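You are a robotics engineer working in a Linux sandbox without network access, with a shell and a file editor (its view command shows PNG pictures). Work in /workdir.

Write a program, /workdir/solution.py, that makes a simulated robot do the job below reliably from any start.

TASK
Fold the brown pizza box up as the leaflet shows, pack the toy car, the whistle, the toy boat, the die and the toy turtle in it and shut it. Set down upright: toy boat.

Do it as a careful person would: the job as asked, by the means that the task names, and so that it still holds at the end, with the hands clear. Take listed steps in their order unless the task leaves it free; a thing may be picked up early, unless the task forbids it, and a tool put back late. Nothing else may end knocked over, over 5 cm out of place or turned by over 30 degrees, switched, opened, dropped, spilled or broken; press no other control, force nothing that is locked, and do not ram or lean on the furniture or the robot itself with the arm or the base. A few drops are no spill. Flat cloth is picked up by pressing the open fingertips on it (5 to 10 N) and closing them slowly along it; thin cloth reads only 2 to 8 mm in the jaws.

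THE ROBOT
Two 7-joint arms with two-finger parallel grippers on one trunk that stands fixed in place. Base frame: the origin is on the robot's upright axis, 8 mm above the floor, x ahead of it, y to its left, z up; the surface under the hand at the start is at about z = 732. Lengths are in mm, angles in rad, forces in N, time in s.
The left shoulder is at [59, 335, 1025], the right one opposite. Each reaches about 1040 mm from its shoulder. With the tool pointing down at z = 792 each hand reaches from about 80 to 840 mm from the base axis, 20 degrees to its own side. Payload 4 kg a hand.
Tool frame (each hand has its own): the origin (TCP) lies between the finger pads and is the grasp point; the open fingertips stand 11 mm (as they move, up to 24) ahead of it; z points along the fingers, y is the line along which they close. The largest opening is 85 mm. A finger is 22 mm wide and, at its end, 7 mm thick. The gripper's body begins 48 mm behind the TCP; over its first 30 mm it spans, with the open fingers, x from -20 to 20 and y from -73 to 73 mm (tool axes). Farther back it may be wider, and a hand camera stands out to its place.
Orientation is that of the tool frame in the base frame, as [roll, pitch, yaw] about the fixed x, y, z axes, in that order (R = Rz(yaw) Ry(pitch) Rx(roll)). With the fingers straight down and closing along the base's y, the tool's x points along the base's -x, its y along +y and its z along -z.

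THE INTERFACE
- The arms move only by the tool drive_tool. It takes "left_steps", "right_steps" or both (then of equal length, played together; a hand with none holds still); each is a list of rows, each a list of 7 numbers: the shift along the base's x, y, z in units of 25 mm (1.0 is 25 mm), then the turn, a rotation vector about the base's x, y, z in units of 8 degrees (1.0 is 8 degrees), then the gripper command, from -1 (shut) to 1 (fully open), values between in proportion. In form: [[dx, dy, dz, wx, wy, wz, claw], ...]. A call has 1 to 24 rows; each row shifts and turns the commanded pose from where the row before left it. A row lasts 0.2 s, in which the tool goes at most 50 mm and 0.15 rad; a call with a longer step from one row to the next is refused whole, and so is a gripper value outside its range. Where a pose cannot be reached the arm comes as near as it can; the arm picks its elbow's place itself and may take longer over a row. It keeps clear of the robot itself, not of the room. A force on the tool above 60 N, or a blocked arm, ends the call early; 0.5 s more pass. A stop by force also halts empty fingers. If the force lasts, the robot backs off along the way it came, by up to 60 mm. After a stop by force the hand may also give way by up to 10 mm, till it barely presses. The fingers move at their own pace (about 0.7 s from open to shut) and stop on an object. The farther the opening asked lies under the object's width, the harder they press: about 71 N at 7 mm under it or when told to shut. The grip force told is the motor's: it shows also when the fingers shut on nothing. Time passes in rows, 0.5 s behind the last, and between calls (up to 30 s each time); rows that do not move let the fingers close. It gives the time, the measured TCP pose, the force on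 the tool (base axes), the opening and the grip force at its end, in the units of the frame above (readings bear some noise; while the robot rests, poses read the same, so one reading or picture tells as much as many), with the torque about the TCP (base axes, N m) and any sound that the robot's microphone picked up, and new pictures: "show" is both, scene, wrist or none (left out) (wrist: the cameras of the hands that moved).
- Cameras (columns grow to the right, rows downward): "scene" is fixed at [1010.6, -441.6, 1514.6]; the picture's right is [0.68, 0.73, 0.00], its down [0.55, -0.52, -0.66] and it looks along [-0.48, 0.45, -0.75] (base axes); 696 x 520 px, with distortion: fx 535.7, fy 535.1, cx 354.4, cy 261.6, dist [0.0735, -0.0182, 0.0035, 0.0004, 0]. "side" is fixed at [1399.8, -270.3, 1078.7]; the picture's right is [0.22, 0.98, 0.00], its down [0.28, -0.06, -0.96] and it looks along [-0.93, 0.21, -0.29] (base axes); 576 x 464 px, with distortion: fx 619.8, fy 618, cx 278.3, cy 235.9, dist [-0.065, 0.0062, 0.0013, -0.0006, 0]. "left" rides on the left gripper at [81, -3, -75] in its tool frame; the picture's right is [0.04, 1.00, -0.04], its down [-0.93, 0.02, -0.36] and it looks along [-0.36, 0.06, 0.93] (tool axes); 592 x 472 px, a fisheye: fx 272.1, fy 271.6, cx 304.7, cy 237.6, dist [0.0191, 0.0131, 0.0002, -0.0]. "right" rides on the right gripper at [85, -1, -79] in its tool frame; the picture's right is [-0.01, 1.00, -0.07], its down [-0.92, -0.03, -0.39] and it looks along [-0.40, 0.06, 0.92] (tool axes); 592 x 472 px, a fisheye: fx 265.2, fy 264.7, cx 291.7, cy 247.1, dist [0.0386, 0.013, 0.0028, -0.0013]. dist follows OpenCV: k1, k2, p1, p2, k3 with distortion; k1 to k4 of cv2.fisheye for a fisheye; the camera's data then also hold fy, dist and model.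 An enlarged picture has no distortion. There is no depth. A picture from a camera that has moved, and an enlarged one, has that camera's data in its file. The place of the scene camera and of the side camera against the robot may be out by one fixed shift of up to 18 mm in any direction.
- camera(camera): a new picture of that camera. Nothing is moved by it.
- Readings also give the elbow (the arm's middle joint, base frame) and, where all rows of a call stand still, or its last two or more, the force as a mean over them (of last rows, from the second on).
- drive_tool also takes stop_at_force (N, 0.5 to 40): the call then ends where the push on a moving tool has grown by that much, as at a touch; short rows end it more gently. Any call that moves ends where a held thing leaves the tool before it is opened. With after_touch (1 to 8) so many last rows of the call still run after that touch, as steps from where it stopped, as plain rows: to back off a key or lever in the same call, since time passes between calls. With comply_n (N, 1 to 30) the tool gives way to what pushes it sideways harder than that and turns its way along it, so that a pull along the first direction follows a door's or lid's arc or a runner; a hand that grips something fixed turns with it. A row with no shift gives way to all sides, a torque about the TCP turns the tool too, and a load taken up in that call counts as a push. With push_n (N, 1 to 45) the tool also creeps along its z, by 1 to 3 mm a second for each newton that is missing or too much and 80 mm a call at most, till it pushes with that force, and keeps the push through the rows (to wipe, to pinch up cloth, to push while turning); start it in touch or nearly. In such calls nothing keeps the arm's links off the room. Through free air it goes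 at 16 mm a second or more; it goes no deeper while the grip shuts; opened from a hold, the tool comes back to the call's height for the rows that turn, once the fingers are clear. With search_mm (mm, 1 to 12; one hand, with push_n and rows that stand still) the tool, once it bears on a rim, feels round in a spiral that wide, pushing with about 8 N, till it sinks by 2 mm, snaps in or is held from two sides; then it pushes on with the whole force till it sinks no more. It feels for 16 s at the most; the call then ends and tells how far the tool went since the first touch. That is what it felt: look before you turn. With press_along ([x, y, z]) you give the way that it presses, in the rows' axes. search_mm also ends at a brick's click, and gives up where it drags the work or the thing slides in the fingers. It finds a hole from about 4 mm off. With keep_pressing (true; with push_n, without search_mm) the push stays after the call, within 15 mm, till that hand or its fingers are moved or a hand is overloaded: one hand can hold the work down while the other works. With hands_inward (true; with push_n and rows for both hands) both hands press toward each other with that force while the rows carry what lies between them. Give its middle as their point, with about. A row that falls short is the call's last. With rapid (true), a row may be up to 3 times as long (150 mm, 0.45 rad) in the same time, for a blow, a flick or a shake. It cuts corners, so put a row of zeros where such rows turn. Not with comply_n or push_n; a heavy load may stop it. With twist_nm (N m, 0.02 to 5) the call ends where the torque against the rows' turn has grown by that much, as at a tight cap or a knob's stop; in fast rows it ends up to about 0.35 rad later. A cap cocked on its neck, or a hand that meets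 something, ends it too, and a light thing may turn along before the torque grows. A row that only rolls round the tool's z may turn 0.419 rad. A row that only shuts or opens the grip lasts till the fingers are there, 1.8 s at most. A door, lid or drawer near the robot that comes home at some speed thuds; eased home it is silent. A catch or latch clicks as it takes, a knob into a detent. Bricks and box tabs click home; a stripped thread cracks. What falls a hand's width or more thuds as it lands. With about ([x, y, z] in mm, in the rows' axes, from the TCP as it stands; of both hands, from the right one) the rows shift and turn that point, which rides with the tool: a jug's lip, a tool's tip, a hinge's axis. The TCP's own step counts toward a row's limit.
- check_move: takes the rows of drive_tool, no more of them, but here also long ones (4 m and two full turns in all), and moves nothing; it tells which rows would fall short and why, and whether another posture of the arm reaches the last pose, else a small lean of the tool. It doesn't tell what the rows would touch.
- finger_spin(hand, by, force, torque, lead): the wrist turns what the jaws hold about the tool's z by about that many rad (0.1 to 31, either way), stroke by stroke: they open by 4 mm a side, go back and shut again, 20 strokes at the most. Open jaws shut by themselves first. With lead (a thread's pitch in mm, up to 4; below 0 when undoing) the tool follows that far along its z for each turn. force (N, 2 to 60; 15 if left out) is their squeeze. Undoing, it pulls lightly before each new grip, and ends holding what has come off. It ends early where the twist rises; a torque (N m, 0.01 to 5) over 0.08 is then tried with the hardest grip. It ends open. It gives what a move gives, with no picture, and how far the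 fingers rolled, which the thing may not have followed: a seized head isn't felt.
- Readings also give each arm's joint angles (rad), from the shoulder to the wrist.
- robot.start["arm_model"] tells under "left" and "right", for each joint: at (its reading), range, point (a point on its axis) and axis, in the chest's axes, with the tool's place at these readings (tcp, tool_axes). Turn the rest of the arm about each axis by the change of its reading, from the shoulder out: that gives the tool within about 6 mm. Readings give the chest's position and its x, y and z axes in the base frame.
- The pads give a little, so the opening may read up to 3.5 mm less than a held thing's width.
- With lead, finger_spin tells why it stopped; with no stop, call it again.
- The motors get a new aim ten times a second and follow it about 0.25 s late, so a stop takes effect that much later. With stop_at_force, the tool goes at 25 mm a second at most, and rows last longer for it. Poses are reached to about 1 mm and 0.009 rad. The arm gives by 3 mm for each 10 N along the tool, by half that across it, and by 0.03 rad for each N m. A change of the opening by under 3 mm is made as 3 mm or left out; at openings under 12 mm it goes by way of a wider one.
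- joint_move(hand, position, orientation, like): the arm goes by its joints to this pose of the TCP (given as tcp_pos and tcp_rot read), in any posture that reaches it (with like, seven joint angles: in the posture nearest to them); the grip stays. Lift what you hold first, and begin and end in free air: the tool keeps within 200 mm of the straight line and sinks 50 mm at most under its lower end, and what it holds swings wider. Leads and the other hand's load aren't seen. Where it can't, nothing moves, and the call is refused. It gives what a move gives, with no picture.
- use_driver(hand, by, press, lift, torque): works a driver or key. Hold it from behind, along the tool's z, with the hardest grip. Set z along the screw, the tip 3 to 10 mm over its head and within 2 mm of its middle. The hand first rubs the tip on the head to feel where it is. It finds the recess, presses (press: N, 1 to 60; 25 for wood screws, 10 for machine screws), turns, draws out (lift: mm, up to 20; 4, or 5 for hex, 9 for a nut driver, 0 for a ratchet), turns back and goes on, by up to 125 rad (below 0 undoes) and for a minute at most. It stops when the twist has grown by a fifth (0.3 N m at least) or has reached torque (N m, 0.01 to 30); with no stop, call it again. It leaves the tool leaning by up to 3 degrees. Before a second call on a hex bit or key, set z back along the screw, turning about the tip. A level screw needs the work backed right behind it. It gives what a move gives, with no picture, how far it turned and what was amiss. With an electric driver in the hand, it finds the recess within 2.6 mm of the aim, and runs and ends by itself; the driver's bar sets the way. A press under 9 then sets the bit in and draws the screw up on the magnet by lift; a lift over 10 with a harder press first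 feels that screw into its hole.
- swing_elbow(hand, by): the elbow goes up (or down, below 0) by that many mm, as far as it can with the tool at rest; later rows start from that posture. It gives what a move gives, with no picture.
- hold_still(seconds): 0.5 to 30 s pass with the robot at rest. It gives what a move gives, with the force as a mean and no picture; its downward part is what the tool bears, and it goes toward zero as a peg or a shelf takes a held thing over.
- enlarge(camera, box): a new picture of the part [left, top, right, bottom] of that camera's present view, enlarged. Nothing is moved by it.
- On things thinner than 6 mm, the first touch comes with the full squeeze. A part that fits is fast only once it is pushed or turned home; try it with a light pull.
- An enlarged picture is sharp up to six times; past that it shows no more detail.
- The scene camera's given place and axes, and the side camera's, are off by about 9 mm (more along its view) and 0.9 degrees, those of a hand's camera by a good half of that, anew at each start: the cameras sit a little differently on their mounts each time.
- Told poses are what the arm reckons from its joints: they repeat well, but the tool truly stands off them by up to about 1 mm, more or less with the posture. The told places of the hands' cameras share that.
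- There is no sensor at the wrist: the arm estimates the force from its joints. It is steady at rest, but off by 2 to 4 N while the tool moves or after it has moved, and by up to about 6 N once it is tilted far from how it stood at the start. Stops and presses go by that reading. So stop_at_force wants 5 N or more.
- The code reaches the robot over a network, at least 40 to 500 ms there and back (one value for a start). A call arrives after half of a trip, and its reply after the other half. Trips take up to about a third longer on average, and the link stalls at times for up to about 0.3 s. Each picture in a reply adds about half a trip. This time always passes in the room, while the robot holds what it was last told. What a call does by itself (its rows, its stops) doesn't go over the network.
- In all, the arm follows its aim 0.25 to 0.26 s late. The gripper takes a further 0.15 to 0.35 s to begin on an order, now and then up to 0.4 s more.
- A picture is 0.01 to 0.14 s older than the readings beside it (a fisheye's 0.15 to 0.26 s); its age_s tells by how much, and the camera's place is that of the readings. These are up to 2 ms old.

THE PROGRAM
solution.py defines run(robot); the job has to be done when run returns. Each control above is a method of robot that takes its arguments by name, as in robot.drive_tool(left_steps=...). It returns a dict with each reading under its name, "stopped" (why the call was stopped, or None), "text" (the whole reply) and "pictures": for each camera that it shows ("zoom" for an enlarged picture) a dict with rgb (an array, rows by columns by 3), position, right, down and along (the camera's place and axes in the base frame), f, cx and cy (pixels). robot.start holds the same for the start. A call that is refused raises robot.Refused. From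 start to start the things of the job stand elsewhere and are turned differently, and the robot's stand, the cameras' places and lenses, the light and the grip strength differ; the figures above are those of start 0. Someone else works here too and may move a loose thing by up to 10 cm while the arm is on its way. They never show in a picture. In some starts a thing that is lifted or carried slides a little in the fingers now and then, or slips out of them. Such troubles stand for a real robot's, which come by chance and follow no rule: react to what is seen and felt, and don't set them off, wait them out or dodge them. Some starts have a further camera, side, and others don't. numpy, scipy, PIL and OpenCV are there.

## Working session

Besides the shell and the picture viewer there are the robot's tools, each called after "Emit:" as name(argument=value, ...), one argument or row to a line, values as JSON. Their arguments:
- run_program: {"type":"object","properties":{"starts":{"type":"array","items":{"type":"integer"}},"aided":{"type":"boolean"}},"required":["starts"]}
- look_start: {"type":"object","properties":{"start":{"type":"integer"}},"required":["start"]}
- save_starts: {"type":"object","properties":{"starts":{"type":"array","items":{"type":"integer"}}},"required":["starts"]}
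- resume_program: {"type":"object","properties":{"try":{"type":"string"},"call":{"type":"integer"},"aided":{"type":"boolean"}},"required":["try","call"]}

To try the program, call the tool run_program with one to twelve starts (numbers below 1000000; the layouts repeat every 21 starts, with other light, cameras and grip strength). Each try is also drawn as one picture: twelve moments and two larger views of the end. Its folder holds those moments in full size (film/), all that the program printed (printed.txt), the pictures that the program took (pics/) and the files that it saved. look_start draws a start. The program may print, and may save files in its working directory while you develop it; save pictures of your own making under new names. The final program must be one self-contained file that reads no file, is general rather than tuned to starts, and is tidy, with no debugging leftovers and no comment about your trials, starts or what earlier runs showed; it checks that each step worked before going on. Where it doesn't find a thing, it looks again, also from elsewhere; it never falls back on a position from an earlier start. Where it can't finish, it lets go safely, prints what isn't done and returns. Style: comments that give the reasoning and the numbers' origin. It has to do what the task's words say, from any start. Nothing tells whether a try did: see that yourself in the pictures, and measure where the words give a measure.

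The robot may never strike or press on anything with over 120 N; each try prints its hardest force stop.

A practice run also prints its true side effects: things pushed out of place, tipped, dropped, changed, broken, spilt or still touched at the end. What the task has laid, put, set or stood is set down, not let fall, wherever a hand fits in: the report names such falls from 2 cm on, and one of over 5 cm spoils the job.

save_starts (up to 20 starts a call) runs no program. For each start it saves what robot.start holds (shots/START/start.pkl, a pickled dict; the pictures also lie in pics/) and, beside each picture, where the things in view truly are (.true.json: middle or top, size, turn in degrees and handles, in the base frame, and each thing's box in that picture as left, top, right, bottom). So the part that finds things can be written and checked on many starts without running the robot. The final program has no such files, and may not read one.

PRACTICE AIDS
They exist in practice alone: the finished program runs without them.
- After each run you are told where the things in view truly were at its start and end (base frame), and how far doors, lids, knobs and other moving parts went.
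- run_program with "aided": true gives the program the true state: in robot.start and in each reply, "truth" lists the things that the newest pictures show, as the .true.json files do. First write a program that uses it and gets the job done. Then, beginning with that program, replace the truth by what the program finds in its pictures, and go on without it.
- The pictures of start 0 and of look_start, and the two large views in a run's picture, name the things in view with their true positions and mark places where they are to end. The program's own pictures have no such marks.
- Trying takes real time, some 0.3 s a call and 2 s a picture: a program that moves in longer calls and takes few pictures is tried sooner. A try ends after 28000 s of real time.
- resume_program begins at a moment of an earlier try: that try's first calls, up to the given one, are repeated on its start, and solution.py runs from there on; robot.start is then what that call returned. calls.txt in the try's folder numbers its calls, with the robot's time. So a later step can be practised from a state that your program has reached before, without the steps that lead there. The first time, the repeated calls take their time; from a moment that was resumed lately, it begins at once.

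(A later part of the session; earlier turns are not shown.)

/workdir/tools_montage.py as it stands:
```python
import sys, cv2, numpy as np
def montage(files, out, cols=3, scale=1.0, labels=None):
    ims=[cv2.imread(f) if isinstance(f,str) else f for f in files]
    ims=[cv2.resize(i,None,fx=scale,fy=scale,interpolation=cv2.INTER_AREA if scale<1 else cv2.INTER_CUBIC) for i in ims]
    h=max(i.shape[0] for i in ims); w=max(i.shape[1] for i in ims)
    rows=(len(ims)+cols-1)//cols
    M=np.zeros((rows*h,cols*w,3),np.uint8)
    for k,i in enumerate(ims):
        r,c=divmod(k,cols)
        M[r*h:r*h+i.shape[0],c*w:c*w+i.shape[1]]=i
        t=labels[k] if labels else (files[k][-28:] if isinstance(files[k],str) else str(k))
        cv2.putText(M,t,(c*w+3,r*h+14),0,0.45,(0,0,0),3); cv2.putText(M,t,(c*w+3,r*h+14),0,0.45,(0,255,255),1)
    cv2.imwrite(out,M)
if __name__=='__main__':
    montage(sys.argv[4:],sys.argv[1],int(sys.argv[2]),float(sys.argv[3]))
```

```bash
cd /workdir && ls && cat dev/lib2.py
```

```text
dev
pics
runs
shots
show.sh
solution.py
start0
tools_montage.py
v
import numpy as np, json, pickle, cv2
from scipy.spatial.transform import Rotation as Rot
def rpy(r): return Rot.from_euler('xyz', r).as_matrix()
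def unit(v): v=np.asarray(v,float); return v/np.linalg.norm(v)
def rot(axis,deg): return Rot.from_rotvec(unit(axis)*np.radians(deg)).as_matrix()
def V(*a): return np.array(a,float)
X,Y,Z=np.eye(3)
DOWN=np.diag([-1.,1,-1])
HANDS=('left','right')
np.set_printoptions(precision=1,suppress=True,linewidth=200)
def tiplen(w): return 24.1-56.9+np.sqrt(57.15**2-(w/2-5.3)**2)
def split(R):
    z=R[:,2]; ax=np.cross(-Z,z); s=np.linalg.norm(ax)
    t=ax/s*np.arctan2(s,-z[2]) if s>1e-9 else np.zeros(3)
    Q=Rot.from_rotvec(-t).as_matrix()@R@DOWN.T
    return t,np.degrees(np.arctan2(Q[1,0],Q[0,0]))
def join(t,psi): return Rot.from_rotvec(t).as_matrix()@rot(Z,psi)@DOWN
def aim(back,cam):
    z=-unit(back); x=unit(cam-z*(cam@z)); return np.stack([x,np.cross(z,x),z],1)
class Chain:
    def __init__(s,model,chest_p,chest_R):
        s.q0=np.array(model['at']); s.lim=np.array(model['range'])
        C=np.array(chest_R).T; o=np.array(chest_p)
        s.P=np.array(model['point'])@C.T+o; s.W=np.array(model['axis'])@C.T; s.W/=np.linalg.norm(s.W,axis=1)[:,None]
        s.tcp=C@model['tcp']+o; s.R0=C@np.array(model['tool_axes']).T
        s.K=[np.cross(np.eye(3),w) for w in s.W]; s.K2=[k@k for k in s.K]
    def fk(s,q):
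        R=np.eye(3); t=np.zeros(3); P=np.empty((7,3)); W=np.empty((7,3))
        for i,d in enumerate(q-s.q0):
            P[i]=R@s.P[i]+t; W[i]=R@s.W[i]
            R=R@(np.eye(3)+np.sin(d)*s.K[i]+(1-np.cos(d))*s.K2[i]); t=P[i]-R@s.P[i]
        return R@s.tcp+t,R@s.R0,P,W
    def jac(s,q):
        p,R,P,W=s.fk(q); return p,R,P,np.vstack([np.cross(W,p-P).T/1000,W.T])
    def swivel(s,q):
        P=s.fk(q)[2]; u=unit(P[5]-P[1]); e=P[3]-P[1]; up=unit(Z-u*u[2]); return np.degrees(np.arctan2(e@np.cross(up,u),e@up))
    def follow(s,q,path):
        q=np.array(q,float); margin=9
        for p1,R1,_ in path:
            for it in range(2):
                p,R,P,J=s.jac(q); e=np.r_[(p1-p)/1000,Rot.from_matrix(R1@R.T).as_rotvec()]
                q+=J.T@np.linalg.solve(J@J.T+1e-4*np.eye(6),e)
            margin=min(margin,(q-s.lim[:,0]).min(),(s.lim[:,1]-q).min())
            if np.linalg.norm(e[:3])>0.02: margin=min(margin,-1)
        return margin,q
class Stuck(Exception): pass
def orient(cam,lean=None,deg=0):
    """camera toward horizontal dir cam; hand's body leaned toward horizontal dir lean"""
    psi=np.degrees(np.arctan2(-cam[1],-cam[0]))
    R=rot(Z,psi)@DOWN
    return rot(np.cross(Z,lean),deg)@R if deg else R
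class Arms:
    def __init__(s, robot):
        s.r=robot; s.last=robot.start
        s.p={h:s.pos(h) for h in HANDS}; s.R={h:s.rot(h) for h in HANDS}
        s.g={h:min(85.,max(0,s.last[h+'_opening'])) for h in HANDS}
        s.chain={h:Chain(MODEL[h],s.last['chest position'],s.last['chest axes']) for h in HANDS}
    def q(s,h): return np.array(s.last[h+'_joint angles'])
    def plan(s,h,make,options=((),),enough=0.25):
        """try each option's waypoints on the arm model; go to the first waypoint of the best"""
        best=None
        for o in options:
            way=make(*o); rest=s.path(h,way[1:],step=60,turn=0.25,start=way[0])
            for long in (0,1):
                P=s.path(h,way[:1],long=long); m,q=s.chain[h].follow(s.q(h),P+rest)
                if best is None or m>best[0]: best=(m,P,o,way)
                if m>enough: break
            if m>enough: break
        print('   plan',h,best[2],'margin %.2f'%best[0])
        if best[0]<0.02: raise Stuck('reach')
        s.play({h:best[1]}); return best[2]
    def travel(s,h,t,R=None,g=None): s.plan(h,lambda:[(t,s.R[h] if R is None else R,s.g[h] if g is None else g)])
    def elbow_up(s,h):
        C=s.chain[h]; q=s.q(h)
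        for _ in range(25):
            q[2]*=0.7; q=C.follow(q,[(s.p[h],s.R[h],0)])[1]
        s.last=s.r.joint_move(hand=h,position=s.p[h].tolist(),orientation=Rot.from_matrix(s.R[h]).as_euler('xyz').tolist(),like=q.tolist()); s.note(); s.sync(h)
        print('elbow',q,s.q(h))
    def pos(s,h): return np.array(s.last[h+'_tcp_pos'],float)
    def rot(s,h): return rpy(s.last[h+'_tcp_rot'])
    def tip(s,h): return s.pos(h)+s.rot(h)[:,2]*tiplen(s.last[h+'_opening'])
    def ctip(s,h): return s.p[h]+s.R[h][:,2]*tiplen(s.g[h])
    def force(s,h): return np.array(s.last.get(h+'_mean force',s.last[h+'_contact_force']),float)
    def path(s,h,way,step=40,turn=0.14,long=0,start=None):
        t0,R0,g0=start or (s.ctip(h),s.R[h],s.g[h]); out=[]
        for t1,R1,g1 in way:
            t1=t0 if t1 is None else np.asarray(t1,float); R1=R0 if R1 is None else R1; g1=g0 if g1 is None else g1
            (a0,y0),(a1,y1)=split(R0),split(R1)
            d=(y1-y0+180)%360-180; y1=y0+d-long*360*np.sign(d)
            ang=np.hypot(np.linalg.norm(a1-a0),np.radians(y1-y0))*1.05+0.3*np.linalg.norm(np.cross(a0,a1))
            n=int(max(1,np.ceil(np.linalg.norm(t1-t0)/step-1e-6),np.ceil(ang/turn)))
            for k in range(1,n+1):
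                u=k/n; R=join(a0+(a1-a0)*u,y0+(y1-y0)*u); g=g0+(g1-g0)*u
                out.append((t0+(t1-t0)*u-R[:,2]*tiplen(g),R,g))
            t0,R0,g0=t1,R1,g1
        return out
    def play(s,paths,**kw):
        n=max(len(p) for p in paths.values())
        paths={h:p+[p[-1]]*(n-len(p)) for h,p in paths.items()}
        for i in range(0,n,24):
            args={}
            for h,P in paths.items():
                rows=[]
                for p,R,g in P[i:i+24]:
                    rows.append([float(x) for x in (*((p-s.p[h])/25),*(Rot.from_matrix(R@s.R[h].T).as_rotvec()/np.radians(8)),np.clip(g/42.5-1,-1,1))])
                    s.p[h],s.R[h],s.g[h]=p,R,g
                args[h+'_steps']=rows
            s.last=s.r.drive_tool(**args,**kw)
            s.note()
            short='out of reach' in s.last['text']
            if short: raise Stuck('short')
            if s.last['stopped'] or short or 'push_n' in kw:
                for h in paths:
                    s.p[h]=s.pos(h)
                    if short: s.R[h]=s.rot(h)
                if s.last['stopped'] or short: return False
        return True
    def go(s,h,t=None,R=None,g=None,step=40,turn=0.14,**kw): return s.play({h:s.path(h,[(t,R,g)],step,turn)},**kw)
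    def via(s,h,way,step=40,turn=0.14,**kw): return s.play({h:s.path(h,way,step,turn)},**kw)
    def sync(s,h): s.p[h]=s.pos(h); s.R[h]=s.rot(h)
    def wait(s,t=0.5): s.last=s.r.hold_still(seconds=t); s.note()
    def note(s):
        extra=[l for l in s.last['text'].split('\n') if not l.startswith(('left_','right_','chest','clock','left joints','right joints','truth','stops so far','hardest press'))]
        if extra: print('   !',' | '.join(extra)[:260])
class Frame:
    def __init__(s,o,yaw): s.o=np.array(o,float); s.yaw=yaw; s.R=rot(Z,yaw); s.X,s.Y=s.R[:,0],s.R[:,1]
    def __call__(s,*p): return s.o+s.R@np.array(p,float).ravel()
    def inv(s,p): return s.R.T@(np.asarray(p)-s.o)
def truth(r): 
    t=r.get('truth') or []
    if isinstance(t,dict): t=t['things']
    return {x['name'].replace('brown pizza box ',''):x for x in t}
def tbox(r):
    b=truth(r)['brown pizza box']; return Frame([*b['centre'][:2],b['foot_top_z'][0]],b['yaw'])
def angles(r):
    T=truth(r); b=T.get('brown pizza box')
    return (f"box{b['centre']} {b['yaw']} t{b['tilt']} " if b else '')+' '.join(f"{''.join(w[0] for w in n.split())}={t['now']:.0f}" for n,t in T.items() if 'now' in t and abs(t['now'])>0.6)
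def project(c,P):
    P=np.asarray(P,float).reshape(-1,3)-c['position']
    q=np.stack([P@c['right'],P@c['down'],P@c['along']],1); m=c.get('model')
    if m=='fisheye':
        r=np.hypot(q[:,0],q[:,1])+1e-9; th=np.arctan2(r,q[:,2]); k=c['dist']
        d=th*(1+k[0]*th**2+k[1]*th**4+k[2]*th**6+k[3]*th**8); x,y=q[:,0]/r*d,q[:,1]/r*d
    else:
        x,y=q[:,0]/q[:,2],q[:,1]/q[:,2]
        if m=='radial':
            k1,k2,p1,p2,k3=c['dist']; r2=x*x+y*y; f=1+k1*r2+k2*r2**2+k3*r2**3
            x,y=x*f+2*p1*x*y+p2*(r2+2*x*x),y*f+p1*(r2+2*y*y)+2*p2*x*y
    return np.stack([c['f']*x+c['cx'],c.get('fy',c['f'])*y+c['cy']],1)
CAMS={}
def snap(robot,P,size=150,cam='scene'):
    if cam not in CAMS: CAMS[cam]=robot.start['pictures'].get(cam) or robot.camera(camera=cam)['pictures'][cam]
    c=CAMS[cam]; u,v=project(c,P)[0]; r=size*c['f']/np.linalg.norm(P-c['position']); H,W=c['rgb'].shape[:2]
    return robot.enlarge(camera=cam,box=[int(max(0,u-r)),int(max(0,v-r*.75)),int(min(W,u+r)),int(min(H,v+r*.75))])
import builtins
def print(*a):
    with open('log.txt','a') as f: builtins.print(*a,file=f)
MODEL={'left': {'at': [-0.10612, 0.34697, -0.46007, 1.40324, 0.15376, 1.42541, 2.78921], 'range': [[-3.05433, 3.05433], [-2.19911, 2.19911], [-3.05433, 3.05433], [0.03491, 2.53073], [-3.05433, 3.05433], [-2.04204, 2.04204], [-3.05433, 3.05433]], 'point': [[60.0, 330.0, -128.4], [59.4, 335.3, 0.0], [129.9, 349.3, 197.8], [199.0, 350.9, 396.6], [390.6, 273.8, 367.7], [488.9, 237.4, 352.4], [489.1, 237.3, 185.0]], 'axis': [[0.0, 0.0, -1.0], [-0.1059, 0.9944, 0.0], [0.3382, 0.036, 0.9404], [0.3203, 0.9352, -0.151], [0.9289, -0.3413, -0.1436], [0.345, 0.9386, 0.0006], [0.0013, 0.0002, -1.0]], 'slides': [False, False, False, False, False, False, False], 'tcp': [489.3, 237.3, 42.9], 'tool_axes': [[-1.0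, -0.0001, -0.0013], [-0.0001, 1.0, 0.0002], [0.0013, 0.0002, -1.0]]}, 'right': {'at': [-0.1412, 0.54245, -0.77911, 1.38457, 0.37909, 1.36589, 2.50001], 'range': [[-3.05433, 3.05433], [-2.19911, 2.19911], [-3.05433, 3.05433], [0.03491, 2.53073], [-3.05433, 3.05433], [-2.04204, 2.04204], [-3.05433, 3.05433]], 'point': [[60.0, -330.0, -128.4], [59.2, -335.3, 0.0], [165.9, -356.9, 180.2], [270.2, -367.2, 362.7], [430.6, -240.0, 322.8], [513.6, -177.8, 301.4], [513.7, -177.5, 134.0]], 'axis': [[0.0, 0.0, 1.0], [0.1407, 0.99, 0.0], [-0.511, 0.0726, -0.8565], [-0.4957, 0.7891, 0.3627], [-0.7847, -0.5859, 0.2023], [-0.5982, 0.8014, 0.0004], [-0.0008, -0.001, 1.0]], 'slides': [False, False, False, False, False, False, False], 'tcp': [513.8, -177.4, -8.1], 'tool_axes': [[-1.0, 0.0003, -0.0008], [0.0003, 1.0, 0.001], [0.0008, 0.001, -1.0]]}}
```

```bash
cd /workdir && cat dev/steps3.py && sed -n '/^def run/,$p' solution.py && cat show.sh && ls tries 2>/dev/null | tail -5
```

```text
def cs(d): return np.cos(np.radians(d)),np.sin(np.radians(d))
class Job:
    def __init__(s,robot):
        s.r=robot; s.A=Arms(robot); s.B=None; s.relook()
    def relook(s):
        b=tbox(s.A.last); b.o[2]=s.B.o[2] if s.B else b.o[2]; s.B=b
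    def rep(s,t,h='right'):
        A,B=s.A,s.B
        print(t,h[0],B.inv(A.tip(h)),'err',B.R.T@(A.tip(h)-A.ctip(h)),'F',B.R.T@A.force(h),'g',A.last[h+'_opening'],angles(A.last))
    def snap(s,p=(0,0,20),size=170,cam='scene'): snap(s.r,s.B(*p),size,cam)
    def out(s,h): return 1 if (s.B.X[1]<0)==(h=='right') else -1
    def along(s,a): c,n=cs(a); return s.B.Y*c+Z*n
    def near(s): return -s.B.Y*np.sign(s.B.Y[0])
    def let_go(s,h,g=40): s.A.go(h,g=g); s.A.go(h,g=g)
    def rise(s,h,z=70):
        A,B=s.A,s.B; t=A.ctip(h)
        if t[2]<B.o[2]+z-1: t[2]=B.o[2]+z; A.go(h,t)
    def back_off(s,h,d=45): s.A.go(h,s.A.ctip(h)-s.A.R[h][:,2]*d,step=15)
    def begin(s):
        A,B=s.A,s.B
        s.rise('left',320)
        for h in ('right','left'):
            sg=s.out(h); A.travel(h,V(450,B.o[1]+(130 if h=='left' else -200),B.o[2]+(310 if h=='left' else 250)),orient(X),0); A.elbow_up(h)
    def aside(s,h,y=0,z=80):
        sg=s.out(h); s.rise(h,z); s.A.travel(h,s.B(sg*135,y,z))
    def hold(s,h,x=15,y=0,depth=16):
        A,B=s.A,s.B; sg=s.out(h); s.rise(h,65)
        A.travel(h,B(sg*x,y,65),orient(sg*B.X,sg*B.X,25),0); A.go(h,B(sg*x,y,12))
        A.go(h,B(sg*x,y,6-depth)-X*depth*0.25,step=6)
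    def side(s,h,y=0,hold=15):
        A,B=s.A,s.B; sg=s.out(h); w=40; o=sg*B.X
        def two(xa,za,xb,zb):
            R0=orient(o); L=w+4
            d=(xa-xb)*o+(za-zb)*Z; ty=(d+np.sqrt(L*L-d@d)*R0[:,1])/L
            tx=unit(np.cross(ty,-Z)); R=np.stack([tx,ty,np.cross(tx,ty)],1)
            return (B(sg*(xa+xb)/2,y,(za+zb)/2)+11*tx,R,w)
        def P(th,r=28):
            c,n=cs(th); R=orient(o,o,np.clip((th-60)/3,0,20)); return (B(sg*(81.5+r*c+1.5*n),y,1.5+r*n-1.5*c)+11*R[:,0],R,w)
        e=122.7; ov=13; arc=[P(t) for t in (75,90,105,120,135,146)]
        A.plan(h,lambda:[two(e+5,45,e+11,45),two(e,0,e,0)]+arc)
        A.via(h,[two(e+5,8,e+11,8)]); A.via(h,[two(e+5,-2,e+11,-2),two(e-ov,-2,e-ov+6,-2)],step=4); s.rep('edge',h)
        A.via(h,[two(e-ov,7,e-ov+6,0),two(e-ov,7,e-ov,0),two(e-ov+6,7,e-ov,0)],step=2)
        A.via(h,[two(e-ov+4,13,e-ov-2,13),two(e-ov-6,18,e-ov-6,18)],step=3); s.rep('liftB2',h)
        A.via(h,arc,step=6); s.rep('over',h)
        A.wait(hold); A.via(h,[P(120),P(90),(B(sg*125,y,35),None,None)],step=15); s.rep('back',h)
    def ear(s,h,e,top,hold):
        A,B=s.A,s.B; sg=s.out(h); o=sg*B.X; up=o*cs(80)[0]+Z*cs(80)[1]; inward=Z*cs(80)[0]-o*cs(80)[1]
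        def P(th,R,r=36):
            c,n=cs(th); d=e*B.Y*c+inward*n; face=e*B.Y*n-inward*c
            reach=11*abs(face@R[:,0])+7.5*abs(face@R[:,1])+max(0,25*(face@R[:,2]))
            return (B(sg*81.5,e*78,1.5)+up*14+r*d+face*(1.5+reach),R,0)
        def make(lean):
            R=rot(np.cross(Z,unit(s.near()+o)),lean)@orient(o,o,10); first=P(-15,R); last=P(55,R)
            return [(first[0]+up*55,R,0),first]+[P(t,R) for t in np.linspace(0,top,12)]+[P(t,R) for t in (130,105,80)]+[last,(last[0]+up*55,R,0)]
        s.rise(h,65); way=make(*A.plan(h,make,[(0,),(8,),(16,),(24,)]))
        A.via(h,way[1:14],step=20); s.rep('eartop',h)
        if hold: A.wait(hold)
        A.via(h,way[14:],step=30); s.rep('earback',h)
    def grip_wall(s,y):
        A,B=s.A,s.B; h='left'; sg=s.out(h); s.rise(h,70)
        def make(lean):
            R=orient(-s.near(),s.near(),lean); return [(B(sg*84,y,70),R,36),(B(sg*82,y,14),R,36)]
        way=make(*A.plan(h,make,[(0,),(12,),(24,)])); A.via(h,way[1:],step=15)
        A.go(h,B(sg*81.5,y,14),g=0); s.rep('grip',h)
    def pitched(s,pose,y,deg):
        B=s.B; Q=rot(B.X,deg); c=B(0,y,0); return (c+Q@(pose[0]-c),Q@pose[1],pose[2])
    def front(s):
        A,B=s.A,s.B; h='right'; sg=s.out(h); o=sg*B.X; level=(A.ctip('left'),A.R['left'],0)
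        def C(T,r=26):
            w=cs(min(90,0.75*T)); c,n=cs(T)
            return V(-81.5+6.8*w[1]+r*n-1.5*c,42.6+6.8*w[0]+r*c+1.5*n)
        def I(y,z,g=0,a=0):
            c,n=cs(a); return (B(sg*35,y-c*g/2,z+n*g/2),orient(o,B.Y,a),g)
        def ramp(x,y,z,skew):
            d=o*cs(skew)[0]+s.near()*cs(skew)[1]; return (B(sg*x,y,z)-s.near()*20*cs(skew)[1],orient(d,d,45),0)
        def make(skew,a):
            return [ramp(115,-155,70,skew),ramp(105,-155,12,skew),ramp(66,-155,12,skew),ramp(66,-92,45,skew),I(*(C(0)-V(7.5,2)),0,a),I(-50,40,44,-6),I(-73,8,10)]
        skew,a=A.plan(h,make,[(0,0),(15,0),(30,6),(45,6)])
        A.via(h,[ramp(105,-155,12,skew)])
        A.via('left',[s.pitched(level,308,-d) for d in (2,4,6,7.5)]); s.rep('pitched','left')
        A.via(h,[ramp(66,-155,12,skew)],step=10); s.rep('under')
        A.via('left',[s.pitched(level,308,-d) for d in (6,4.5,3,1.5,0)]); s.rep('down')
        A.via(h,[ramp(66,-81.5-75*cs(t)[0]-9,max(12,1.5+72*cs(t)[1]-27),skew) for t in range(38,87,8)],step=10); s.rep('up')
        A.via(h,[I(*(C(0)-V(9.5,2)),0,a)],step=10); s.rep('upright')
        A.via(h,[I(*(C(T)-V(7.5,2)),0,a) for T in (20,40,60)]+[I(*C(80),0,6),I(*C(100),0,12)],step=5); s.rep(100)
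        A.via(h,[I(*C(100),g,12) for g in range(4,45,4)]); s.rep('opened')
        A.via(h,[I(*C(100),44,a) for a in (6,0,-6)]); s.rep('straddle')
        way=[]
        for T in range(105,151,5):
            c=C(T,np.interp(T,(105,150),(26,31))); way.append(I(*c,c[0]+83.5,-6 if T<115 else 0))
        A.via(h,way,step=4); s.rep(150)
        A.via(h,[I(-55.5,8,28)],step=4); s.rep('low')
        A.via(h,[I(g-82.5,8,g) for g in (24,20,16,12)]); s.rep('pinch')
        A.go(h,B(sg*35,-78,8),g=0); A.wait(1); s.rep('pinch')
        s.let_go(h,30); A.go(h,B(sg*35,-78,58),step=20); A.go(h,g=0)
        A.go(h,B(sg*35,-78,36),step=4); s.rep('seat'); A.go(h,B(sg*35,-78,70)); s.rep('seated')
    def hold_front(s,h,x=20,leans=(15,25,35),cam=-1):
        A,B=s.A,s.B; sg=s.out(h); s.rise(h,80)
        def make(lean):
            R=orient(cam*sg*B.X,sg*B.X,lean); return [(B(sg*x,-78,80),R,40),(B(sg*x,-78,14+lean/4),R,40)]
        way=make(*A.plan(h,make,[(l,) for l in leans])); A.via(h,way[1:],step=20); A.go(h,g=0); s.rep('holdfront',h)
    def carry(s,sg,a,cam,lean=40,g=85,r=130,x=100):
        B=s.B; c,n=cs(a); lc,ln=cs(lean); drop=(110-x)*lc/ln+11/ln
        return (B(sg*x,81.5+r*c+1.5*n-g/2,max(10,1.5+r*n-drop)),orient(cam*sg*B.X,sg*B.X,lean),g)
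    def lift(s,h,cam,flat):
        A,B=s.A,s.B; sg=s.out(h); a0=16 if flat else 33; lean=40 if flat else 35; level=(A.ctip('left'),A.R['left'],0)
        t,R,g=s.carry(sg,a0,cam,lean); way=[s.carry(sg,a,cam,lean) for a in np.linspace(a0,92,10)]
        t0=A.ctip(h); A.go(h,B(sg*150,min(60,B.inv(t0)[1]),max(110,B.inv(t0)[2])))
        A.plan(h,lambda:[(t+sg*B.X*40+Z*80,R,g)]+way); A.go(h,t+sg*B.X*35)
        if flat: A.via('left',[s.pitched(level,-83,d) for d in (3,6,9,12)]); s.rep('pitched','left')
        A.go(h,t,step=10); s.rep('under',h)
        if flat: A.via('left',[s.pitched(level,-83,d) for d in (9,6,3,0)]); s.rep('down',h)
        A.via(h,way,step=15); s.rep('up',h)
    def flap_pose(s,sg,a,f,cam,g,lean=20,x=25,r=15):
        B=s.B; d=s.along(a+f); c,n=cs(lean)
        return (B(sg*x,81.5,1.5)+194.6*s.along(a)+r*d,aim(c*d+n*sg*B.X,cam*sg*B.X),g)
    def wing_pose(s,sg,a,w,cam,g,lean=45,at=122,r=19):
        B=s.B; c,n=cs(w); d=sg*B.X*c+s.along(a+90)*n; c,n=cs(lean)
        return (B(sg*77,81.5,1.5)+at*s.along(a)+r*d,aim(c*s.along(a)+n*d,cam*d),g)
    def flap(s,h,cam,top=125,hold=10):
        A,B=s.A,s.B; sg=s.out(h); F=lambda a,f,g=0:s.flap_pose(sg,a,f,cam,g)
        t,R,_=F(90,0); o=-B.Y*8.5
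        A.via(h,[s.carry(sg,90,cam,g=g) for g in (70,55,40,30,20)])
        A.via(h,[(B(sg*90,81.5,160)+o,None,20),(B(sg*62,81.5,188)+o,None,20),(B(sg*48,81.5,206)+o,None,20),(t+o,R,20),(t+o/2,R,12),(t,R,6)],step=12)
        A.go(h,t,g=0); s.rep('flapgrip',h); print(A.last[h+'_opening'],A.last[h+'_gripper_force']); s.snap((0,60,120),240)
        A.via(h,[F(90-40*u,top*u) for u in np.linspace(0,1,14)],step=15); s.rep('flaptop',h); s.snap((0,60,120),240)
        A.wait(hold); A.via(h,[F(50,f) for f in np.linspace(top,70,7)]); s.rep('flapback',h)
        s.let_go(h,50); s.back_off(h); s.rep('flapfree',h)
    def wing(s,h,cam,top=125,hold=10,a1=65):
        A,B=s.A,s.B; sg=s.out(h); W=lambda a,w,g=0:s.wing_pose(sg,a,w,cam,g)
        t,R,_=W(90,0)
        A.via(h,[(t-B.Y*(g-3)/2,R,g) for g in (85,70,55,40,30,20,12,6)],step=12)
        A.go(h,t,g=0); s.rep('winggrip',h); print(A.last[h+'_opening'],A.last[h+'_gripper_force'])
        A.via(h,[W(90+(a1-90)*u,top*u) for u in np.linspace(0,1,18)],step=15); s.rep('wingtop',h); s.snap((0,60,120),240)
        A.wait(hold); A.via(h,[W(a1+(55-a1)*u,top+(70-top)*u) for u in np.linspace(0,1,8)]); s.rep('wingback',h)
        s.let_go(h,30); s.back_off(h); s.rep('wingfree',h)
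def run(robot):
    J=Job(robot); A=J.A; J.begin()
    J.aside('right'); J.hold('left'); J.side('right'); J.relook()
    J.aside('left'); J.hold('right'); J.side('left'); J.relook()
    J.hold('right',45,depth=8); J.ear('left',1,165,8); J.ear('left',-1,158,3); J.aside('right')
    J.hold('left',45,depth=8); J.relook(); J.ear('right',1,170,4); J.ear('right',-1,165,0)
    J.grip_wall(20); J.relook(); J.front(); J.aside('right',-40,110)
    J.let_go('left'); J.rise('left',80); J.relook(); J.hold_front('left'); J.relook()
    J.lift('right',-1,True); J.flap('right',-1)
    J.lift('right',-1,False); J.wing('right',-1)
    A.go('right',J.B(170,-40,170))
    J.let_go('left'); J.rise('left',90); A.go('left',J.B(-150,-20,150)); J.relook()
    J.hold_front('right'); J.relook()
    J.lift('left',-1,False); J.wing('left',-1); J.snap((0,60,120),240)
#!/bin/bash
# show.sh [cols] [scale] [pattern]: print the last run and tile its pictures
d=$(ls -d runs/* | sort -V | tail -1); echo $d; cut -c1-220 $(find $d -name log.txt); tail -1 $d/calls.txt
python3 tools_montage.py v/m1.png ${1:-3} ${2:-0.7} $(ls $d/pics/*${3:-zoom}.png)
```

```bash
cd /workdir && ls runs | tail -4 && ls runs/020_start4 runs/020_start4/film && cut -c1-200 runs/020_start4/log.txt | sed -n '30,62p' && cat runs/020_start4/calls.txt | sed -n '70,100p' | cut -c1-150
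```

```text
017_start4
018_start0
019_start4
020_start4
runs/020_start4:
calls.txt
film
film.png
log.txt
pics
printed.txt
solution.py

runs/020_start4/film:
00_0s.png
01_19s.png
02_50s.png
03_67s.png
04_97s.png
05_119s.png
06_151s.png
07_180s.png
08_212s.png
09_250s.png
10_295s.png
11_334s.png
earback r [ 73.4 109.3  72.7] err [ 1.1 -0.8 -0.5] F [0.4 1.1 0. ] g 0.0 box[499.0, -71.0, 739.0] -97.0 t0 ls=77 lbe=96 lfe=90 rbe=99 rs=76
   plan right (0,) margin 0.28
eartop r [ 61.2 -48.4  18.8] err [-0.2 -1.6 -0.5] F [0.8 0.2 0.9] g 0.0 box[499.0, -71.0, 739.0] -97.0 t0 rfe=162 ls=77 rs=77 lbe=96 lfe=90 rbe=99
earback r [  72.1 -111.6   72.4] err [-0.2 -1.5 -0.8] F [-0.4  1.5  0.1] g 0.0 box[499.0, -71.0, 739.0] -97.0 t0 ls=77 lbe=96 rfe=86 lfe=90 rs=77
   plan left (0,) margin 0.93
grip l [-81.   20.   13.5] err [ 0.5  0.  -0.5] F [ 1.  -2.9 -1.1] g 2.8 box[498.0, -71.0, 739.0] -97.0 t0 ls=90 lbe=96 rfe=86 lfe=90 rs=77
   plan right (0, 0) margin 0.03
pitched l [-81.2  25.1  51.5] err [ 0.4 -0.2  0.1] F [-0.5 -3.2 -3.5] g 2.8 box[500.0, -71.0, 772.0] -98.0 t9 ls=85 lbe=96 lfe=90 rfe=86 bw=2 rbe=98
under r [  65.5 -156.2   11.3] err [-0.5 -1.2 -0.7] F [-1.1 -0.   1.6] g 0.0 box[500.0, -71.0, 772.0] -98.0 t9 ls=85 lbe=96 rfe=86 lfe=90 bw=2 rbe=98
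down r [  66.  -156.4   10.8] err [ 0.  -1.4 -1.2] F [-0.4 -0.  -0.4] g 0.0 box[496.0, -72.0, 746.0] -97.0 t4 ls=92 lbe=96 rfe=86 iw=3 wt=5 fw=14 lfe=90 bw=1 rbe=98
up r [ 66.1 -98.4  45.5] err [ 0.1 -2.6 -0.8] F [ 0.6 -2.6  0. ] g 0.0 box[500.0, -71.0, 741.0] -96.0 t1 ls=91 rfe=88 lbe=96 iw=3 wt=4 fw=83 lfe=90 rs=77
upright r [ 44.5 -99.8  72.9] err [ 9.5 -7.3 -0.5] F [ 21.9 -10.6   7.1] g 0.0 box[500.0, -57.0, 755.0] -102.0 t12 ls=92 rfe=91 lbe=96 iw=-1 wt=3 fw=91 lfe=90 rs=77 bw=3
100 r [ 58.  -58.8  45.5] err [23.  -9.7  4.2] F [ 41.8 -17.3  21.7] g 0.0 box[527.0, -42.0, 739.0] -90.0 t0 ls=92 rfe=94 lbe=96 iw=-5 wt=21 fw=91 rs=77 lfe=90
opened r [ 52.  -76.9  43.6] err [17.  -6.3 -2.3] F [31.2 -9.   5.4] g 42.8 box[514.0, -46.0, 743.0] -96.0 t3 ls=92 rfe=100 lbe=96 wt=48 iw=13 fw=91 rs=78 lfe=91
straddle r [ 51.2 -78.4  37.8] err [16.2 -7.5 -1.2] F [28.4 -8.3  4.1] g 55.6 box[510.0, -49.0, 746.0] -98.0 t5 ls=92 rfe=99 lbe=96 wt=49 fw=91 iw=8 rs=78 lfe=91 bw=1
150 r [ 52.8 -72.1  19.5] err [17.8 -1.4  3. ] F [34.7 -4.6 13.2] g 35.2 box[507.0, -45.0, 739.0] -99.0 t0 ls=92 rfe=99 lbe=96 rs=80 wt=53 iw=21 fw=91 lfe=91
low r [ 52.9 -71.3  16.5] err [17.9 -1.8  8.5] F [37.4 -8.7 26.8] g 34.8 box[507.0, -45.0, 739.0] -99.0 t0 ls=92 rfe=100 lbe=96 rs=81 wt=57 fw=91 iw=20 lfe=91
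pinch r [ 51.9 -72.9  16.4] err [16.9  3.6  8.4] F [35.4  0.9 22.3] g 34.8 box[506.0, -45.0, 739.0] -100.0 t0 ls=92 rfe=100 lbe=96 rs=81 wt=57 fw=91 iw=20 lfe=91
pinch r [ 51.6 -74.   16.5] err [16.6  4.   8.5] F [34.5  1.8 21.8] g 34.8 box[505.0, -45.0, 739.0] -100.0 t0 ls=92 rfe=100 lbe=96 rs=81 wt=58 fw=90 iw=19 lfe=91
   ! stopped in row 1 (right hand): the held thing left the tool; the commanded pose is now the measured one
seat r [ 43.1 -81.   41. ] err [ 8.1 -3.   5. ] F [22.7 -9.3 21.5] g 0.0 box[515.0, -35.0, 739.0] -98.0 t0 ls=92 rfe=92 lbe=96 iw=-15 wt=17 fw=91 lfe=91 rs=81
seated r [ 34.9 -78.   65.6] err [-0.1  0.  -4.4] F [ 0.6  0.1 -0.1] g 0.0 box[510.0, -47.0, 739.0] -97.0 t0 ls=92 lbe=96 rfe=87 iw=2 wt=35 fw=79 lfe=90 rs=81
   plan right () margin 0.60
   plan left (15,) margin 0.76
holdfront l [-44.3 -68.5  16.8] err [-24.3   9.5  -0.9] F [ 2.2 -1.3 -1.7] g 3.2 box[517.0, -48.0, 742.0] -98.0 t2 lfe=92 fw=41 wt=28 ls=81 rfe=86 rs=81 lbe=96 rbe=98
   plan right () margin 0.63
pitched l [-42.7 -81.2  17.2] err [-24.2   8.8   0.5] F [ 1.1 -3.  -0.2] g 3.2 box[517.0, -46.0, 758.0] -97.0 t14 lfe=90 fw=41 wt=28 ls=81 rfe=86 rbe=98 lbe=96
under r [100.8 164.6   7.4] err [ 0.8  0.2 -2.6] F [2.6 1.2 5.8] g 86.0 box[517.0, -46.0, 758.0] -97.0 t14 lfe=90 fw=41 wt=28 ls=81 rfe=86 rbe=98 l=-1
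down r [ 99.9 164.3   7.5] err [-0.1 -0.  -2.5] F [2.1 0.8 5.5] g 86.0 box[522.0, -44.0, 741.0] -95.0 t2 lfe=88 fw=41 wt=28 ls=81 rbe=98 rfe=86 l=-1
up r [99.8 34.8 98. ] err [-0.2 -1.1 -4.3] F [-0.1  1.6  0.6] g 85.2 box[522.0, -44.0, 741.0] -95.0 t2 lfe=88 fw=41 wt=28 ls=81 rs=81 rbe=98 rfe=86 lbe=96
flapgrip r [ 24.3  79.8 206.7] err [-0.7 -1.7 -4.4] F [0.8 0.2 0.7] g 0.0 box[523.0, -44.0, 741.0] -94.0 t2 lfe=88 fw=41 wt=28 ls=81 rfe=86 lbe=96 rs=81 rbe=98
0.0 25.7
flaptop r [ 24.  190.4 147.6] err [-1.  -1.2 -4.3] F [ 0.6 -0.9 -0.3] g 0.0 box[523.0, -44.0, 741.0] -94.0 t2 lfe=88 fw=41 wt=28 ls=81 rfe=86 rbe=98 lbe=96
70 172.2 s drive_tool
71 175.0 s drive_tool
72 176.1 s drive_tool
73 177.5 s drive_tool
74 178.2 s drive_tool
75 179.8 s hold_still
76 181.2 s drive_tool
77 182.0 s drive_tool
78 183.1 s drive_tool
79 184.7 s drive_tool
80 186.4 s drive_tool
81 187.9 s drive_tool
82 189.4 s drive_tool
83 190.6 s drive_tool
84 191.8 s drive_tool
85 192.6 s drive_tool
86 193.7 s drive_tool
87 196.7 s drive_tool
88 198.0 s drive_tool
89 199.3 s drive_tool
90 200.1 s drive_tool
91 205.4 s drive_tool
92 206.7 s drive_tool
93 207.8 s drive_tool
94 209.2 s drive_tool
95 210.6 s drive_tool
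96 211.9 s drive_tool
97 216.3 s drive_tool
98 217.8 s drive_tool
99 222.1 s drive_tool
100 223.1 s drive_tool
```

```bash
cd /workdir && ls shots/4/pics && python3 tools_montage.py v/m1.png 2 1.0 shots/4/pics/*scene.png shots/7/pics/*scene.png shots/0/pics/*scene.png shots/0/pics/*side.png
```

```text
000_left.json
000_left.png
000_left.true.json
000_right.json
000_right.png
000_right.true.json
000_scene.json
000_scene.png
000_scene.true.json
000_side.json
000_side.png
000_side.true.json
```

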